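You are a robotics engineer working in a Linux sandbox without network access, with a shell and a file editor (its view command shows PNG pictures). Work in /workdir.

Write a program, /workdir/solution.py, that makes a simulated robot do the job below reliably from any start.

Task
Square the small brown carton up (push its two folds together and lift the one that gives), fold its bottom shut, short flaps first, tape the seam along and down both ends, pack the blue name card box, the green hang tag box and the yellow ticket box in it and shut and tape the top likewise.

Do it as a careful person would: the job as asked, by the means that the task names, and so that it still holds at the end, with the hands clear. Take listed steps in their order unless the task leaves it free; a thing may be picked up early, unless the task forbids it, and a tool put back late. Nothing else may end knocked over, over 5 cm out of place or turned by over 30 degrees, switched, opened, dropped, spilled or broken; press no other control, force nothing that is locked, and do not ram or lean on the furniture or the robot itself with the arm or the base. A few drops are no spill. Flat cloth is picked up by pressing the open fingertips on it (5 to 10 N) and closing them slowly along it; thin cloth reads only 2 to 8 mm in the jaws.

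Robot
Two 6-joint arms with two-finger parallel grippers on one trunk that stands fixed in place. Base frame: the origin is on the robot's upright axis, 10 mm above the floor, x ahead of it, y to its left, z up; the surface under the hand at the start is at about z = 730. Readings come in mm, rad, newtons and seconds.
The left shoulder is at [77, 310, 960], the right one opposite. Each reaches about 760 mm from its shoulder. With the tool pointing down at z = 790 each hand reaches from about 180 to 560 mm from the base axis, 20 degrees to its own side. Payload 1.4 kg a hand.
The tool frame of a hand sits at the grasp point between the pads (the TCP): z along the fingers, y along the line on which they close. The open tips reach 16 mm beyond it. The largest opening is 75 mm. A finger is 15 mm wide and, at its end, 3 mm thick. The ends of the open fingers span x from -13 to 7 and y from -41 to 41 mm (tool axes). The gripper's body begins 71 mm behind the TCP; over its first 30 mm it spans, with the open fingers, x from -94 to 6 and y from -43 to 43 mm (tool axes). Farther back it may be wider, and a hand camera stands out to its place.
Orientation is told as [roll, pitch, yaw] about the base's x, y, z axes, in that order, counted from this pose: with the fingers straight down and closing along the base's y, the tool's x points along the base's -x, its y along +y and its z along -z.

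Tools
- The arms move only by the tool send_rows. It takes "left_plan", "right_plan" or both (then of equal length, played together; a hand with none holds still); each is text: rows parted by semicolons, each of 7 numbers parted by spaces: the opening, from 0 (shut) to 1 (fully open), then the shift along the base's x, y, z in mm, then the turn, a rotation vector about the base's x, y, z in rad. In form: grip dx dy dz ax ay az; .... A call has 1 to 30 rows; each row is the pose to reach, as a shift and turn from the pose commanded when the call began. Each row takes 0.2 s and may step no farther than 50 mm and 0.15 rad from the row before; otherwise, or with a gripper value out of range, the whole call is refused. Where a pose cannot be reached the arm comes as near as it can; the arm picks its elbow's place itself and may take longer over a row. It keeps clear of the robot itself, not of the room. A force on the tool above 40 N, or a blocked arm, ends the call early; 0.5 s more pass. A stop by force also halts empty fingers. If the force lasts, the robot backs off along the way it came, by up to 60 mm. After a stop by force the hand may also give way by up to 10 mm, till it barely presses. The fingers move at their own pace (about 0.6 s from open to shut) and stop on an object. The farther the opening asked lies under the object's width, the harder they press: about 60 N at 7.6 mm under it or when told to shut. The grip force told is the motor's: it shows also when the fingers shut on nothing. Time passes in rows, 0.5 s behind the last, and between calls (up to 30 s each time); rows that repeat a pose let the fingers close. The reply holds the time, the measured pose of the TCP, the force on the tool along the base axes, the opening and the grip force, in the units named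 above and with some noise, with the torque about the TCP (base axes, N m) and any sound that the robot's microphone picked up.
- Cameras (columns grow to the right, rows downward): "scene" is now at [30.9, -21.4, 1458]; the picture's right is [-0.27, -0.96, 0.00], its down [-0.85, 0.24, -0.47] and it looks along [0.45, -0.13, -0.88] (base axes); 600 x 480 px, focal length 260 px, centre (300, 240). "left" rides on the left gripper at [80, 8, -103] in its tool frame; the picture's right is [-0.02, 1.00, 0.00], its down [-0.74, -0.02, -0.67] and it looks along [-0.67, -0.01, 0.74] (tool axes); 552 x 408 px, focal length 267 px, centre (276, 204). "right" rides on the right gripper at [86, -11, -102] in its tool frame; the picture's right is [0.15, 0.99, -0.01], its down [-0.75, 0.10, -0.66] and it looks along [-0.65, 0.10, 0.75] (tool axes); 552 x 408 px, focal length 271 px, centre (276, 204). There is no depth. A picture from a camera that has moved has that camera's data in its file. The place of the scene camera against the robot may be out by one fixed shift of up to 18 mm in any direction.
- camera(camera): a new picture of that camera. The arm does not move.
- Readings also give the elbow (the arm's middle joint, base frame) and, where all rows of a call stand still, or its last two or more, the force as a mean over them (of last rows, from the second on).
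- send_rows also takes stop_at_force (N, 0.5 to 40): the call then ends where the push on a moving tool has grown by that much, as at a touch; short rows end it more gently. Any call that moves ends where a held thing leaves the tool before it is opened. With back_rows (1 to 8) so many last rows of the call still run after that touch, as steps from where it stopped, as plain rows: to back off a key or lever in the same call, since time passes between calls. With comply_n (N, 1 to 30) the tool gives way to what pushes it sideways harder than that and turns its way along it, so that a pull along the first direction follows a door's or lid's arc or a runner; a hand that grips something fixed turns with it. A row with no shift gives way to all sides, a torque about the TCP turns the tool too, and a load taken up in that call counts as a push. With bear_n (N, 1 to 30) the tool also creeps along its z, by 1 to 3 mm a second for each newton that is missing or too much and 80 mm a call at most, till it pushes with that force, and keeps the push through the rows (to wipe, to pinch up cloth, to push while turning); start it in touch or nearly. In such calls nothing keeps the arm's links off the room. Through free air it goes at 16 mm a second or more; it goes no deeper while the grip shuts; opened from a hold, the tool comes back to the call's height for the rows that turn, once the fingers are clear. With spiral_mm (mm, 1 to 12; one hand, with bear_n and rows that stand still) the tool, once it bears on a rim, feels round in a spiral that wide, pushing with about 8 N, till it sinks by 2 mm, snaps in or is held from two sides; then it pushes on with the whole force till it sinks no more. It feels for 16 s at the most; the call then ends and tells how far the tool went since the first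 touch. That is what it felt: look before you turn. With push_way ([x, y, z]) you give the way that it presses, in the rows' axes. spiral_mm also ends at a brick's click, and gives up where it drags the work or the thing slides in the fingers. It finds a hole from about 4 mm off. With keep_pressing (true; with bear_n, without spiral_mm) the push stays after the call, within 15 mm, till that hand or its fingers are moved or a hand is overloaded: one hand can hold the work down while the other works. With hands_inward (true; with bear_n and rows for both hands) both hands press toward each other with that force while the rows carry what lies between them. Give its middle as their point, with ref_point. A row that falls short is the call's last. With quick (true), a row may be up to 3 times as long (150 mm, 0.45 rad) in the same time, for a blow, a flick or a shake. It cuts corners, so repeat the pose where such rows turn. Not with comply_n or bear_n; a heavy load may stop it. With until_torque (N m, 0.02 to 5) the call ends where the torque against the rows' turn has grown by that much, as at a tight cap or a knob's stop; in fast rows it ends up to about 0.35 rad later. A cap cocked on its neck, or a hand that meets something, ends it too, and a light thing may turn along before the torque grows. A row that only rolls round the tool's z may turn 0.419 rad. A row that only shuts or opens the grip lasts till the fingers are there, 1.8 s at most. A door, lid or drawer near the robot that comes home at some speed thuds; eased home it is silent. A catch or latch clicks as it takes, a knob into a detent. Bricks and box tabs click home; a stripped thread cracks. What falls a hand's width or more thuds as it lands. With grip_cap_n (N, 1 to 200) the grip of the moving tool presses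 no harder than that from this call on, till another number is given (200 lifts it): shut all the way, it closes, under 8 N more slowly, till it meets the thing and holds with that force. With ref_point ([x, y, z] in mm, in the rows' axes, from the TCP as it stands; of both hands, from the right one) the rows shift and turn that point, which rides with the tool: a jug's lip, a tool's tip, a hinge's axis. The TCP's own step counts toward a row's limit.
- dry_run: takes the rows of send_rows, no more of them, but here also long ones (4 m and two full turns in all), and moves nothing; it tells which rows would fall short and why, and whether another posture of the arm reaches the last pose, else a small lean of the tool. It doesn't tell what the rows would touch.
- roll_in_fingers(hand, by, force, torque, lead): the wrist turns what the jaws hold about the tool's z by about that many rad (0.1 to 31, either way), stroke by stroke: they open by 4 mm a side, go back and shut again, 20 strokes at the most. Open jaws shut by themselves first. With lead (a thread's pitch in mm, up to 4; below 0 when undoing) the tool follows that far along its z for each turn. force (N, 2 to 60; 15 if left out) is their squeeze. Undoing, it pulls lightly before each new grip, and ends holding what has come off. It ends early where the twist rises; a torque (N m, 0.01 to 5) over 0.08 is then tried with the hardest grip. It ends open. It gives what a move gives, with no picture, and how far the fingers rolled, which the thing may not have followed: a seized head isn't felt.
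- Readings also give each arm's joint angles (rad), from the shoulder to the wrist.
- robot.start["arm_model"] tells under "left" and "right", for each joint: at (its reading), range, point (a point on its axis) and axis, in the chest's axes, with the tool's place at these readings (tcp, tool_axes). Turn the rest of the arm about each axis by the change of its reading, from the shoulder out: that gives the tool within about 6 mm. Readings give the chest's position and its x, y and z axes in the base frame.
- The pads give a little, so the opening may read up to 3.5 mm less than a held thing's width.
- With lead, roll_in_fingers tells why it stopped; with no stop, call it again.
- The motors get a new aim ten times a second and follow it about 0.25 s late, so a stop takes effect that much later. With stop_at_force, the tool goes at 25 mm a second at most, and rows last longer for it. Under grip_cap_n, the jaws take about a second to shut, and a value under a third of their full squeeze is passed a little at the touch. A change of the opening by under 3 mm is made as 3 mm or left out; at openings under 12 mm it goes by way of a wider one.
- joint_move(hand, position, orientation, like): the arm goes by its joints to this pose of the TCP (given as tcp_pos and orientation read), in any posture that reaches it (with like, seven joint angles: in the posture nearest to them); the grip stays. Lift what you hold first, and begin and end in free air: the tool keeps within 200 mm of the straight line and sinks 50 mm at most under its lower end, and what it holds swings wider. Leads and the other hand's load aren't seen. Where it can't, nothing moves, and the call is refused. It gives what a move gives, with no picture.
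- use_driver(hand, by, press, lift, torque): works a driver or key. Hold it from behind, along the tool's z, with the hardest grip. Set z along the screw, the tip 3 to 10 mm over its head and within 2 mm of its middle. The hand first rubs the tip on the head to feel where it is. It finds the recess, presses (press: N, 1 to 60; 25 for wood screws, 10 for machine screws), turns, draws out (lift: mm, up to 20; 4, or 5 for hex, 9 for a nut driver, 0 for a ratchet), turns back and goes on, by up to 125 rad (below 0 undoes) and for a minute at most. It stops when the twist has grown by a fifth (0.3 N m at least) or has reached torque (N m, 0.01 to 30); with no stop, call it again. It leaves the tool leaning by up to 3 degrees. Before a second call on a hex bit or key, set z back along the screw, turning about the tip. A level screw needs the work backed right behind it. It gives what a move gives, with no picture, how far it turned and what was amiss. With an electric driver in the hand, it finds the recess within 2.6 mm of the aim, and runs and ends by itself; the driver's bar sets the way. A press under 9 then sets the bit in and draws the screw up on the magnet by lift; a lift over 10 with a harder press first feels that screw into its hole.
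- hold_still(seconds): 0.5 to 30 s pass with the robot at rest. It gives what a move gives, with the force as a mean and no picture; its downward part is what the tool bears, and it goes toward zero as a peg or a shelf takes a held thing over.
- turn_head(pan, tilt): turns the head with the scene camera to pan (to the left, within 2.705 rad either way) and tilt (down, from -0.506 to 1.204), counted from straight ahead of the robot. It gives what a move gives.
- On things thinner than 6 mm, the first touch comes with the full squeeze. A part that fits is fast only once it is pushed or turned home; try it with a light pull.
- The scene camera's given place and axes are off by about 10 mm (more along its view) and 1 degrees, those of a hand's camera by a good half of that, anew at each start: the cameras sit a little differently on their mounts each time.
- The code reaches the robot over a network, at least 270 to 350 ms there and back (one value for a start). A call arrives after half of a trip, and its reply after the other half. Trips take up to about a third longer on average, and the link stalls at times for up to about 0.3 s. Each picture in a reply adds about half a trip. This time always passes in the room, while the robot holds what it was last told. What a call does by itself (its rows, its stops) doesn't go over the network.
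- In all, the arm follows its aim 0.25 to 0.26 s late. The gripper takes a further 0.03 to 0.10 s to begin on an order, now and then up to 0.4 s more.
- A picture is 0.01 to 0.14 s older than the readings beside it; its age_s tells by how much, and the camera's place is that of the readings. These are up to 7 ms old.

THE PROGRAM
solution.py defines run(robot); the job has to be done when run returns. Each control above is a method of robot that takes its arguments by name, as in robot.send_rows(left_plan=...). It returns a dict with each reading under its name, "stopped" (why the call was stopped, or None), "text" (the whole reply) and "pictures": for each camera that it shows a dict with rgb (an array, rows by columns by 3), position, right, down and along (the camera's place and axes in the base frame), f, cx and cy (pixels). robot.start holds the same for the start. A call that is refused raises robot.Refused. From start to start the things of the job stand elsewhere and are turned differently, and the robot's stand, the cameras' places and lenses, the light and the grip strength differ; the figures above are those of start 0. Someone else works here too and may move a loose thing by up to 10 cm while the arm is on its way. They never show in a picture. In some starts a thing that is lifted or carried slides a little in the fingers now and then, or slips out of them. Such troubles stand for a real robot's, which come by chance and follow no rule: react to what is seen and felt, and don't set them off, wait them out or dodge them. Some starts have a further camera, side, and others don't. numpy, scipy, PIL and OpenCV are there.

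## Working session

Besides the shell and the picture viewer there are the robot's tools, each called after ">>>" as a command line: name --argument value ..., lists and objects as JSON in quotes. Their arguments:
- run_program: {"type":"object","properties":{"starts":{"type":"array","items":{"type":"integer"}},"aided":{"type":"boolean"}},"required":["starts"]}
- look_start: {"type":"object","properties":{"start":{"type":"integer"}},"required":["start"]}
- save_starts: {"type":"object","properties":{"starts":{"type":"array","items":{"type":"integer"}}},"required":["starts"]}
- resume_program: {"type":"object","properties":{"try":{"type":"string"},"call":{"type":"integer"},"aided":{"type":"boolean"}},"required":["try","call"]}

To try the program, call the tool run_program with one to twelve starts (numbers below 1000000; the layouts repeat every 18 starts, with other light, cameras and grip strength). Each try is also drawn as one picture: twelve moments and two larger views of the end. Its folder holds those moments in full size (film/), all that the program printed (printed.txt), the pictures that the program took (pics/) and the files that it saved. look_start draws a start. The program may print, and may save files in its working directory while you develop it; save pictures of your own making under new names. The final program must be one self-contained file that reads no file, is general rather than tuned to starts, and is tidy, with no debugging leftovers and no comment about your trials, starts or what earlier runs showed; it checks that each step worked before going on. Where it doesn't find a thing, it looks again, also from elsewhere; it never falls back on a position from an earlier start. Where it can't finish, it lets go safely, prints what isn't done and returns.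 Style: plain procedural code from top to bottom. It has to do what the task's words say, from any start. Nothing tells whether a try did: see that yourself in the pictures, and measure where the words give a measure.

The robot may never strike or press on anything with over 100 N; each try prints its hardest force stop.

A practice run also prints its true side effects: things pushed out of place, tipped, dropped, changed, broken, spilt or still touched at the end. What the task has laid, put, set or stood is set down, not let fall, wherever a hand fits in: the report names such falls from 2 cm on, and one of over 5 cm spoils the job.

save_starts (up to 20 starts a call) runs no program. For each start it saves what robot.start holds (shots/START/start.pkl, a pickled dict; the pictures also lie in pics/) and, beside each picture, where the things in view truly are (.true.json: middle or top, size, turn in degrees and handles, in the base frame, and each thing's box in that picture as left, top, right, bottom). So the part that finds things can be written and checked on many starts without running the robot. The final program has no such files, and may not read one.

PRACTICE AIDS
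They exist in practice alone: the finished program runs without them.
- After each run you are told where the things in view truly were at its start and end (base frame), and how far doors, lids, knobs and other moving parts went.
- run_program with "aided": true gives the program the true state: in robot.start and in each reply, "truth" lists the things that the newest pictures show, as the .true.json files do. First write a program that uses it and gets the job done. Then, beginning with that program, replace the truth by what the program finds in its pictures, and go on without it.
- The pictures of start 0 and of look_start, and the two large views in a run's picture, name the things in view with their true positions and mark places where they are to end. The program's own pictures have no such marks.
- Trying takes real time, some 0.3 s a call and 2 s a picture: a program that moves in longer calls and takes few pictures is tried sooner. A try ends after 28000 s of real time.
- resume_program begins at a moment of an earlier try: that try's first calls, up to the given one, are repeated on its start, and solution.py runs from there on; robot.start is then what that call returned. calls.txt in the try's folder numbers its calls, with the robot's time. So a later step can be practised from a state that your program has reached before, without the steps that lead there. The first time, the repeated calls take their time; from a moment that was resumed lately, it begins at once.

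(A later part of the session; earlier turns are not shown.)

```bash
cd /workdir && ls && ls dev src && wc -l src/*.py
```

```text
dev
pics
runs
shots
solution.py
src
start0
dev:
aik.py
b.sh
dbg.py
dry.py
e1.py
e10.py
e11.py
e12.py
e13.py
e14.py
e15.py
e16.py
e17.py
e18.py
e19.py
e2.py
e20.py
e21.py
e22.py
e23.py
e24.py
e25.py
e26.py
e27.py
e3.py
e4.py
e5.py
e6.py
e7.py
e8.py
e9.py
fake.py
fit1.py
fit2.py
fit3.py
fit4.py
fit5.py
kin.py
m1.png
m2.png
mont.py
mot0.py
o.sh
off.py
old_fold.py
old_stand.py
old_turn.py
plot.py
q5.npy
s1.py
s10.py
s11.py
s12.py
s2.py
s3.py
s4.py
s5.py
s6.py
s7.py
s8.py
s9.py
show.sh
t.sh
t1.py
t2.py
t3.py
t4.py
t5.py
t6.py
t7.py
t8.py
t9.py
tops.py
x_seam.py

src:
a_motion.py
b_room.py
c_sight.py
d_survey.py
e_boxes.py
f_square.py
g_turn.py
h_fold.py
i_tape.py
  297 src/a_motion.py
  227 src/b_room.py
  439 src/c_sight.py
   76 src/d_survey.py
   91 src/e_boxes.py
  147 src/f_square.py
   76 src/g_turn.py
  101 src/h_fold.py
  192 src/i_tape.py
 1646 total
```

```bash
cd /workdir && cat src/a_motion.py src/b_room.py
```

```text
from types import SimpleNamespace as Record

import cv2
import numpy as np
from scipy import ndimage
from scipy.optimize import least_squares
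from scipy.spatial.transform import Rotation

# Lengths are in mm, angles in rad and forces in N, in the robot's base frame.
HANDS = ("left", "right")
SIDE = {"left": 1, "right": -1}
X, Y, Z = np.eye(3)
NONE = np.zeros(3)
DEG = np.pi / 180

S = Record()  # the robot, its last readings and what is known of the room


class Failed(Exception):
    """A step did not work and could not be put right."""


# ---------------------------------------------------------------- geometry

def unit(v):
    return np.asarray(v, float) / np.linalg.norm(v)


def cross(a, b):
    return np.array([a[1] * b[2] - a[2] * b[1], a[2] * b[0] - a[0] * b[2], a[0] * b[1] - a[1] * b[0]])


def turn(vector):
    return cv2.Rodrigues(np.asarray(vector, float))[0]


def turn_vector(R):
    return Rotation.from_matrix(R).as_rotvec()


def heading(angle):
    return np.array([np.cos(angle), np.sin(angle), 0.0])


def bearing(v):
    return np.arctan2(v[1], v[0])


def wrap(angle, period=2 * np.pi):
    return (angle + period / 2) % period - period / 2


def tool_axes(along, camera_side):
    """Tool orientation with the fingers along one direction and the camera toward another."""
    z = unit(along)
    x = unit(camera_side - z * (camera_side @ z))
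    return np.column_stack([x, cross(z, x), z])


# ---------------------------------------------------------------- the arms
# Joints: azimuth, shoulder, elbow, wrist pitch, wrist side lean, roll.

LOW = np.array([-2.58, -1.535, 0.30, -1.535, -1.535, -2.059])
HIGH = np.array([2.58, 2.059, 3.054, 1.535, 1.535, 2.059])
STIFFNESS = np.array([80, 80, 80, 10, 10, 10]) * 1000.0
GEAR_GIVE = np.array([0.04, 0.04, 0.04, 0.4, 0.4, 0.4]) * DEG / 1000
FRICTION = np.array([3.7, 3.7, 3.7, 7.5, 7, 6]) / 1000
LOAD_FRICTION = np.array([0, 1.2, 1.2, 1.5, 5, 0]) / 1e6
UPPER_ARM, FOREARM, FOREARM_BEND = 264.0, np.hypot(245, 60), np.arctan2(60, 245)
TOOL_DOWN = np.diag([-1.0, 1.0, -1.0])
TIP = np.array([0.0, 0.0, 16.0])
OPEN = 75.0


def chain(hand, q):
    """TCP, tool axes, and each joint's place and axis."""
    ahead, left = heading(q[0]), heading(q[0] + np.pi / 2)
    root = np.array([60.0, 300.0 * SIDE[hand], 960.0])
    shoulder = root + 20 * ahead
    elbow = shoulder + UPPER_ARM * (np.sin(q[1]) * ahead + np.cos(q[1]) * Z)
    slope = q[1] + q[2] - FOREARM_BEND
    wrist = elbow + FOREARM * (np.sin(slope) * ahead + np.cos(slope) * Z)
    pitch = q[1] + q[2] + q[3]
    link = np.sin(pitch) * ahead + np.cos(pitch) * Z
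    under = np.cos(pitch) * ahead - np.sin(pitch) * Z
    knuckle = wrist + 74 * link
    z = np.cos(q[4]) * link + np.sin(q[4]) * left
    x = np.cos(q[5]) * under + np.sin(q[5]) * cross(z, under)
    return (knuckle + 166.2 * z + 44 * x, np.column_stack([x, cross(z, x), z]),
            np.array([root, shoulder, elbow, wrist, knuckle, knuckle]), np.array([Z, left, left, left, -under, z]))


def joints_for(hand, p, R):
    """The one posture that gives this pose. Beyond reach, the elbow angle comes out below its range."""
    z = R[:, 2]
    w = p - 166.2 * z - 44 * R[:, 0] - [60, 300 * SIDE[hand], 960]
    azimuth = bearing(w)
    ahead, left = heading(azimuth), heading(azimuth + np.pi / 2)
    pitch = wrap(np.arctan2(-z[2], z @ ahead) - 1) + 1
    r, v = w @ ahead - 20 - 74 * np.cos(pitch), w[2] + 74 * np.sin(pitch)
    d = np.clip(np.hypot(r, v), 30, UPPER_ARM + FOREARM - 0.01)
    shoulder = np.arctan2(r, v) - np.arccos((UPPER_ARM ** 2 + d * d - FOREARM ** 2) / (2 * UPPER_ARM * d))
    elbow = np.pi + FOREARM_BEND - np.arccos((UPPER_ARM ** 2 + FOREARM ** 2 - d * d) / (2 * UPPER_ARM * FOREARM))
    under = -np.sin(pitch) * ahead - np.cos(pitch) * Z
    return np.array([azimuth, shoulder, elbow - max(0, np.hypot(r, v) - d) / 100, pitch + np.pi / 2 - shoulder - elbow,
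                     np.arcsin(np.clip(z @ left, -1, 1)), np.arctan2(cross(under, R[:, 0]) @ z, under @ R[:, 0])])


def joint_margin(q):
    """The least angle to a joint's limit; 2 mm left to stretch count as a degree."""
    return min(np.minimum(q - LOW, HIGH - q).min(), 0.56 * (q[2] - FOREARM_BEND) ** 2)


def torques(links, force, place):
    return np.einsum("ij,ij->i", links[3], np.cross(place - links[2], force))


def own_weight(links):
    p, R, at, _ = links
    masses = ((2, 14.4, (at[1] + at[2]) / 2), (3, 9.6, (at[2] + at[3]) / 2), (4, 4.6, 0.2 * at[3] + 0.8 * at[4]),
              (6, 10.3, at[5] + 63 * R[:, 2]))
    return sum(torques(links, -weight * Z, place) * (np.arange(6) < count) for count, weight, place in masses)


def load_torques(hand, links):
    weight, place = S.arm[hand].load
    return torques(links, -weight * Z, links[0] + links[1] @ place)


def reading_error(hand, q):
    """What the true joint angles have over those that are read."""
    links = chain(hand, q)
    return S.arm[hand].offset + GEAR_GIVE * (own_weight(links) + load_torques(hand, links))


def read_pose(hand):
    return (np.array(S.now[hand + "_tcp_pos"], float),
            Rotation.from_euler("xyz", S.now[hand + "_orientation"]).as_matrix() @ TOOL_DOWN)


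def read_joints(hand):
    return joints_for(hand, *read_pose(hand))


def true_pose(hand, q=None):
    q = read_joints(hand) if q is None else q
    p, R = chain(hand, q + reading_error(hand, q))[:2]
    return p + S.arm[hand].shift, R


def where(hand, point=TIP):
    p, R = true_pose(hand)
    return p + R @ point


def aim(place, R, opening=0.0, push=NONE, point=TIP):
    """A goal for a hand: its point (tool axes) at this place, pushing with this force; opening in mm."""
    return Record(place=np.array(place, float), R=R, opening=opening, push=np.array(push, float), point=point)


def changed(goal, shift=NONE, **values):
    return Record(**{**vars(goal), "place": goal.place + shift, **values})


def posture(hand, goal):
    return joints_for(hand, goal.place - goal.R @ goal.point - S.arm[hand].shift, goal.R)


def reach_margin(hand, goals):
    return min(joint_margin(posture(hand, goal) - S.arm[hand].offset) for goal in goals)


def command_for(hand, goal):
    """The pose to command so that the soft joints come to rest at the goal and push as it says."""
    arm = S.arm[hand]
    q = posture(hand, goal)
    links = chain(hand, q)
    q = q - reading_error(hand, q)
    arm.sense = np.clip(arm.sense + (q - arm.wanted) / 0.003, -1, 1)
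    arm.wanted = q
    effort = torques(links, goal.push, goal.place) - load_torques(hand, links)
    friction = FRICTION + LOAD_FRICTION * np.abs(effort - own_weight(links))
    q = q + effort / STIFFNESS + friction * arm.sense + arm.trim
    return chain(hand, np.clip(q, LOW + 0.01, HIGH - 0.01))[:2]


def rows_for(paths):
    """For each row, every hand's opening and commanded pose; a step that is too long for one row is divided."""
    rows, last = [], {hand: S.arm[hand].command for hand in paths}
    for goals in zip(*paths.values()):
        commands = {hand: command_for(hand, goal) for hand, goal in zip(paths, goals)}
        steps = {hand: (p - last[hand][0], turn_vector(R @ last[hand][1].T)) for hand, (p, R) in commands.items()}
        count = 1 + int(max(max(np.linalg.norm(shift) / 49, np.linalg.norm(angle) / 0.145) for shift, angle in steps.values()))
        for part in np.arange(1, count + 1) / count:
            rows.append({hand: (goal.opening, last[hand][0] + part * steps[hand][0], turn(part * steps[hand][1]) @ last[hand][1])
                         for hand, goal in zip(paths, goals)})
        last = commands
    return rows


def play(paths, **options):
    """Sends each hand through its goals, one a row. Tells whether all rows were played."""
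    rows = rows_for(paths)
    for first in range(0, len(rows), 30):
        plans = {}
        for hand in paths:
            p0, R0 = S.arm[hand].command
            part = [row[hand] for row in rows[first:first + 30]]
            plans[hand + "_plan"] = ";".join(" ".join("%.5f" % v for v in (opening / OPEN, *(p - p0), *turn_vector(R @ R0.T)))
                                             for opening, p, R in part)
            S.arm[hand].command = part[-1][1:]
        S.now = S.robot.send_rows(**plans, **options)
        S.heard += "".join(line for line in S.now["text"].splitlines() if line.startswith("heard"))
        if S.now["stopped"] or "out of reach" in S.now["text"]:
            for hand, path in paths.items():
                take_stock(hand, path[-1])
            return False
    for hand, path in paths.items():
        S.arm[hand].goal = path[-1]
    return True


def take_stock(hand, goal):
    """At the start and after a stop, the arm is commanded to where it stands."""
    arm = S.arm[hand]
    arm.command, arm.wanted, arm.sense = read_pose(hand), read_joints(hand), np.zeros(6)
    arm.goal = aim(where(hand, goal.point), true_pose(hand)[1], goal.opening, point=goal.point)


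def between(hand, a, b, part, by_joints):
    if by_joints:
        p, R = chain(hand, (1 - part) * posture(hand, a) + part * posture(hand, b))[:2]
        place = p + S.arm[hand].shift + R @ b.point
    else:
        place = (1 - part) * (a.place + a.R @ (b.point - a.point)) + part * b.place
        R = turn(part * turn_vector(b.R @ a.R.T)) @ a.R
    return aim(place, R, b.opening, (1 - part) * a.push + part * b.push, b.point)


def rows_needed(hand, a, b, step, by_joints):
    """So many rows keep each step within step mm, and its turn and change of force in proportion."""
    goals = [between(hand, a, b, part, by_joints) for part in np.linspace(0, 1, 5)]
    need = 0
    for g, h in zip(goals, goals[1:]):
        shift = max(np.linalg.norm(h.place - g.place), np.linalg.norm(h.place - g.place - (h.R - g.R) @ b.point))
        angle = np.linalg.norm(turn_vector(h.R @ g.R.T))
        wrist = np.abs((posture(hand, h) - posture(hand, g))[3:] * [250, 180, 60]).max()
        need = max(need, max(shift / step, wrist / step, angle / 0.09) + np.linalg.norm(h.push - g.push) / 2.5)
    return max(1, int(np.ceil(4 * need)))


def move(step=30, by_joints=False, options=None, **goals):
    """Moves one hand, or both in step, through a goal or a list of goals."""
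    goals = {hand: goal if isinstance(goal, list) else [goal] for hand, goal in goals.items()}
    paths = {hand: [] for hand in goals}
    last = {hand: S.arm[hand].goal for hand in goals}
    for hand in goals if by_joints else ():
        S.arm[hand].trim = np.zeros(6)
    for stage in zip(*goals.values()):
        stage = dict(zip(goals, stage))
        count = max(rows_needed(hand, last[hand], stage[hand], step, by_joints) for hand in stage)
        for hand in stage:
            paths[hand] += [between(hand, last[hand], stage[hand], (i + 1) / count, by_joints) for i in range(count)]
        last = stage
    return play(paths, **(options or {}))


def miss(hand):
    """How far the hand is from its goal, not counting the direction in which it presses on something."""
    goal = S.arm[hand].goal
    error = goal.place - where(hand, goal.point)
    return np.linalg.norm(error - goal.push * (error @ goal.push) / (goal.push @ goal.push + 1e-9))


def settle(*hands, within=1.5, rounds=3):
    """Trims the commands till the readings agree with the goals, and leaves a push as it is."""
    for _ in range(rounds):
        off = [hand for hand in hands if miss(hand) > within]
        if not off:
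            return
        for hand in off:
            arm = S.arm[hand]
            error = arm.wanted - read_joints(hand)
            pressing = torques(chain(hand, arm.wanted), arm.goal.push, arm.goal.place)
            error -= pressing / STIFFNESS * (pressing @ error) / (pressing @ (pressing / STIFFNESS) + 1e-9)
            arm.trim = np.clip(arm.trim + 0.6 * error, -0.05, 0.05)
            arm.sense = np.where(np.abs(error) > 0.002, 0.5 * (arm.sense + np.sign(error)), arm.sense)
        play({hand: [S.arm[hand].goal] for hand in off})


def wake(robot):
    S.robot, S.now, S.heard = robot, robot.start, ""
    S.arm = {hand: Record(offset=np.zeros(6), shift=NONE, trim=np.zeros(6), load=(0.0, NONE), carried=np.zeros((0, 4)))
             for hand in HANDS}
    for hand in HANDS:
        take_stock(hand, aim(NONE, TOOL_DOWN, min(OPEN, S.now[hand + "_width"])))


# ---------------------------------------------------------------- keeping clear

# Balls (x, y, z, radius) that cover one finger, less half the opening in y, and the gripper's body.
FINGER = np.array([[0, 1, 12, 4], [-4, 3, -5, 10], [-14, 6, -30, 18], [-12, 12, -56, 20], [-45, 8, -52, 20],
                   [-78, 6, -60, 16]], float)
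GRIPPER = np.array([[-16, 22, -84, 23], [-16, -22, -84, 23], [-72, 22, -84, 23], [-72, -22, -84, 23],
                    [-44, 0, -115, 32], [-44, 0, -150, 32], [-44, 0, -185, 33]], float)


def balls(hand, q, opening):
    """The arm as balls, from the two fingertips back to the shoulder."""
    p, R, at, axes = chain(hand, q)
    one = FINGER + [0, opening / 2, 0, 0]
    lens = S.camera[hand].place
    stalk = [np.r_[lens + part * ([-15, 0, -130] - lens), r] for part, r in ((0, 18), (0.3, 10), (0.55, 10), (0.8, 10))]
    tool = np.vstack([np.stack([one, one * [1, -1, 1, 1]], 1).reshape(-1, 4), GRIPPER, stalk])
    forearm = at[2] + 60 * turn(-(np.pi / 2 - FOREARM_BEND) * axes[1]) @ unit(at[3] - at[2])
    arm = [np.r_[at[4] + 55 * axes[4], 38], np.r_[(at[3] + at[4]) / 2 + 30 * axes[4], 35], np.r_[at[2], 55],
           np.r_[forearm, 52], np.r_[at[3], 44]]
    arm += [np.r_[place, 38] for place in np.linspace(forearm, at[3], 7)[1:-1]]
    arm += [np.r_[place, 42] for place in np.linspace(at[1], at[2], 6)]
    arm += [np.r_[at[0], 58], np.r_[at[0] - 60 * Z, 55]]
    return np.vstack([np.c_[p + tool[:, :3] @ R.T, tool[:, 3]], arm]) + np.r_[S.arm[hand].shift, 0]


def block(middle, R, size):
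    return Record(middle=np.asarray(middle, float), R=R, half=np.asarray(size, float) / 2)


def distances(points, solid):
    d = np.abs((points - solid.middle) @ solid.R) - solid.half
    return np.linalg.norm(np.maximum(d, 0), axis=-1) + np.minimum(d.max(-1), 0)


def gap_to(shape, solids):
    return min([(distances(shape[:, :3], solid) - shape[:, 3]).min() for solid in solids], default=1000)


def gap_between(a, b):
    return (np.linalg.norm(a[:, None, :3] - b[:, :3], axis=2) - a[:, None, 3] - b[:, 3]).min()


def other(hand):
    return HANDS[hand == "left"]


def shape_at(hand, goal):
    return balls(hand, posture(hand, goal), goal.opening)


def laden(hand, q, opening):
    """What the hand carries and the arm, as balls."""
    (p, R), carried = chain(hand, q)[:2], S.arm[hand].carried
    return np.vstack([np.c_[p + S.arm[hand].shift + carried[:, :3] @ R.T, carried[:, 3]], balls(hand, q, opening)])


def laden_at(hand, goal=None):
    goal = goal or S.arm[hand].goal
    return laden(hand, posture(hand, goal), goal.opening)


def clearance(hand, q, opening, solids, other_arm):
    shape = laden(hand, q, opening)
    return min((shape[:, 2] - shape[:, 3]).min() - S.table, gap_to(shape[:-8], solids), gap_between(shape, other_arm),
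               gap_between(shape[:-16], shape[-8:]))


def obstacles(*but):
    trunk = [block([0, 0, 856], np.eye(3), [340, 1000, 24]), block([0, 0, 1180], np.eye(3), [110, 110, 660])]
    return trunk + [solid for name, solids in S.things.items() if name not in but for solid in solids]


def goal_at(hand, q, opening):
    p, R = chain(hand, q)[:2]
    return aim(p + S.arm[hand].shift + R @ TIP, R, opening)


def route(hand, goal, wanted=25):
    """Postures by way of which the arm swings to the goal clear of everything known."""
    a, b = posture(hand, S.arm[hand].goal), posture(hand, goal)
    solids, other_arm = obstacles(), laden_at(other(hand))
    at_ends = [clearance(hand, q, goal.opening, solids, other_arm) for q in (a, b)]

    def lack(stops, worst):
        found = 0
        for q0, q1 in zip(stops, stops[1:]):
            for q in np.linspace(q0, q1, 2 + int(np.abs((q1 - q0) * [12, 12, 10, 7, 6, 5]).max()))[1:]:
                need = min(wanted, *(gap - 3 + 40 * np.abs(q - end).max() for gap, end in zip(at_ends, (a, b))))
                found = max(found, need - clearance(hand, q, goal.opening, solids, other_arm))
                if found >= worst:
                    return found
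        return found

    best, least = [], lack([a, b], 1000)
    chance = np.random.default_rng(0)
    for attempt in range(150):
        if least <= 0:
            break
        raised = np.array([0, -0.25, -0.1, 0, 0, 0]) * chance.uniform(0.3, 1.8)
        vias = [np.clip(a + part * (b - a) + raised + chance.normal(0, 0.05 + attempt / 300, 6), LOW + 0.15, HIGH - 0.15)
                for part in ([0.5] if attempt % 2 == 0 else [0.15, 0.85])]
        found = lack([a, *vias, b], least)
        if found < least:
            best, least = vias, found
    if least > wanted:
        raise Failed(f"the {hand} arm finds no free way")
    return [goal_at(hand, q, goal.opening) for q in best] + [goal]


def travel(step=36, **goals):
    """Swings the hands to their goals, one after the other."""
    for hand, goal in goals.items():
        for attempt in range(3):
            if move(step, by_joints=True, **{hand: route(hand, goal)}):
                break
        else:
            raise Failed(f"the {hand} arm is held up on its way")


def parked(hand):
    return goal_at(hand, np.array([0.75 * SIDE[hand], -0.2, 1.75, 1.2, 0, 0]), S.arm[hand].goal.opening)


def park(*hands):
    travel(**{hand: parked(hand) for hand in hands if np.linalg.norm(where(hand) - parked(hand).place) > 25})


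# ---------------------------------------------------------------- cameras

def picture_axes(picture):
    u, _, v = np.linalg.svd(np.column_stack([picture["right"], picture["down"], picture["along"]]))
    return u @ v


def learn_cameras():
    """Where each hand camera is said to sit on its tool. Each camera has an error, found by calibration."""
    S.camera = {"scene": Record(error=np.zeros(6))}
    for hand in HANDS:
        picture, (p, R) = S.now["pictures"][hand], read_pose(hand)
        S.camera[hand] = Record(place=R.T @ (picture["position"] - p), axes=R.T @ picture_axes(picture),
                                error=np.zeros(6))


def look(name):
    picture = S.robot.camera(camera=name)["pictures"][name]
    view = Record(name=name, rgb=np.asarray(picture["rgb"], np.float32), f=picture["f"],
                  centre=np.array([picture["cx"], picture["cy"]]) - 0.5,
                  told=(np.array(picture["position"], float), picture_axes(picture)),
                  joints=read_joints(name) if name in HANDS else None,
                  arms=[balls(h, read_joints(h) + S.arm[h].offset, S.now[h + "_width"]) for h in HANDS])
    return located(view)


def located(view):
    """Gives the view its camera's place and axes by the present calibration."""
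    camera = S.camera[view.name]
    if view.name in HANDS:
        p, R = true_pose(view.name, view.joints)
        place, axes = p + R @ camera.place, R @ camera.axes
    else:
        place, axes = view.told
    view.place, view.axes = place + axes @ camera.error[:3], axes @ turn(camera.error[3:])
    return view


def project(view, points):
    d = (points - view.place) @ view.axes
    return view.centre + view.f * d[..., :2] / np.maximum(d[..., 2:], 1)


def sample(image, pixels):
    """Values of an image at a 2-D array of pixel positions."""
    return cv2.remap(image, np.ascontiguousarray(pixels, np.float32), None, cv2.INTER_LINEAR,
                     borderMode=cv2.BORDER_REPLICATE)


def viewpoints(hand, target, count, distances_=(270, 340), least_slope=42 * DEG):
    """Goals, as unlike each other as may be, from which the hand's camera looks down on the target."""
    sight = unit([-0.38, 0, 0.92])
    azimuth = bearing(target - [60, 300 * SIDE[hand], 0])
    solids, other_arm = obstacles(), laden_at(other(hand))
    found = []
    for pitch in np.arange(25, 120, 15) * DEG:
        for lean in np.arange(-60, 61, 20) * DEG:
            for roll in np.arange(-100, 101, 25) * DEG:
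                R = chain(hand, [azimuth, 0, np.pi / 2, pitch, lean, roll])[1]
                for distance in distances_ if (R @ sight)[2] < -np.sin(least_slope) else ():
                    q = posture(hand, aim(target - distance * R @ sight, R, point=S.camera[hand].place))
                    if joint_margin(q) > 0.12 and clearance(hand, q, OPEN, solids, other_arm) > 45:
                        found.append(q)
    if not found:
        return []
    found = np.array(found)
    chosen = [found[np.argmin(np.linalg.norm(found - found.mean(0), axis=1))]]
    while len(chosen) < min(count, len(found)):
        apart = np.linalg.norm((found[:, None] - chosen) * [1, 1, 1, 1, 1.3, 0.6], axis=2).min(1)
        chosen.append(found[apart.argmax()])
    return [goal_at(hand, q, OPEN) for q in sorted(chosen, key=lambda q: q[5] + 0.5 * q[4])]



def ease(hand, goals, solids):
    """How freely the arm passes through these goals: the less of its joints' margin (degrees) and its room (mm)."""
    worst = reach_margin(hand, goals) / DEG
    for goal in goals if worst > 0 else ():
        shape = shape_at(hand, goal)
        worst = min(worst, gap_to(shape[:-8], solids), (shape[6:, 2] - shape[6:, 3]).min() - S.table)
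    return worst


def easiest(hand, plans, *touched):
    """The first plan, a list of goals, that the arm follows with ease; failing that, the least cramped one."""
    solids = obstacles(*touched)
    return max(plans, key=lambda goals: min(15, ease(hand, goals, solids)))


def best_by_trial(score, low, high, tries=150):
    """Values within the bounds that score well."""
    chance, found = np.random.default_rng(0), []
    for values in sorted(chance.uniform(low, high, (tries, len(low))), key=score)[-3:]:
        best = score(values)
        for size in np.linspace(0.12, 0.01, tries):
            trial = np.clip(values + chance.normal(0, size * np.subtract(high, low)), low, high)
            best, values = max((best, values), (score(trial), trial), key=lambda pair: pair[0])
        found.append(values)
    return max(found, key=score)
```

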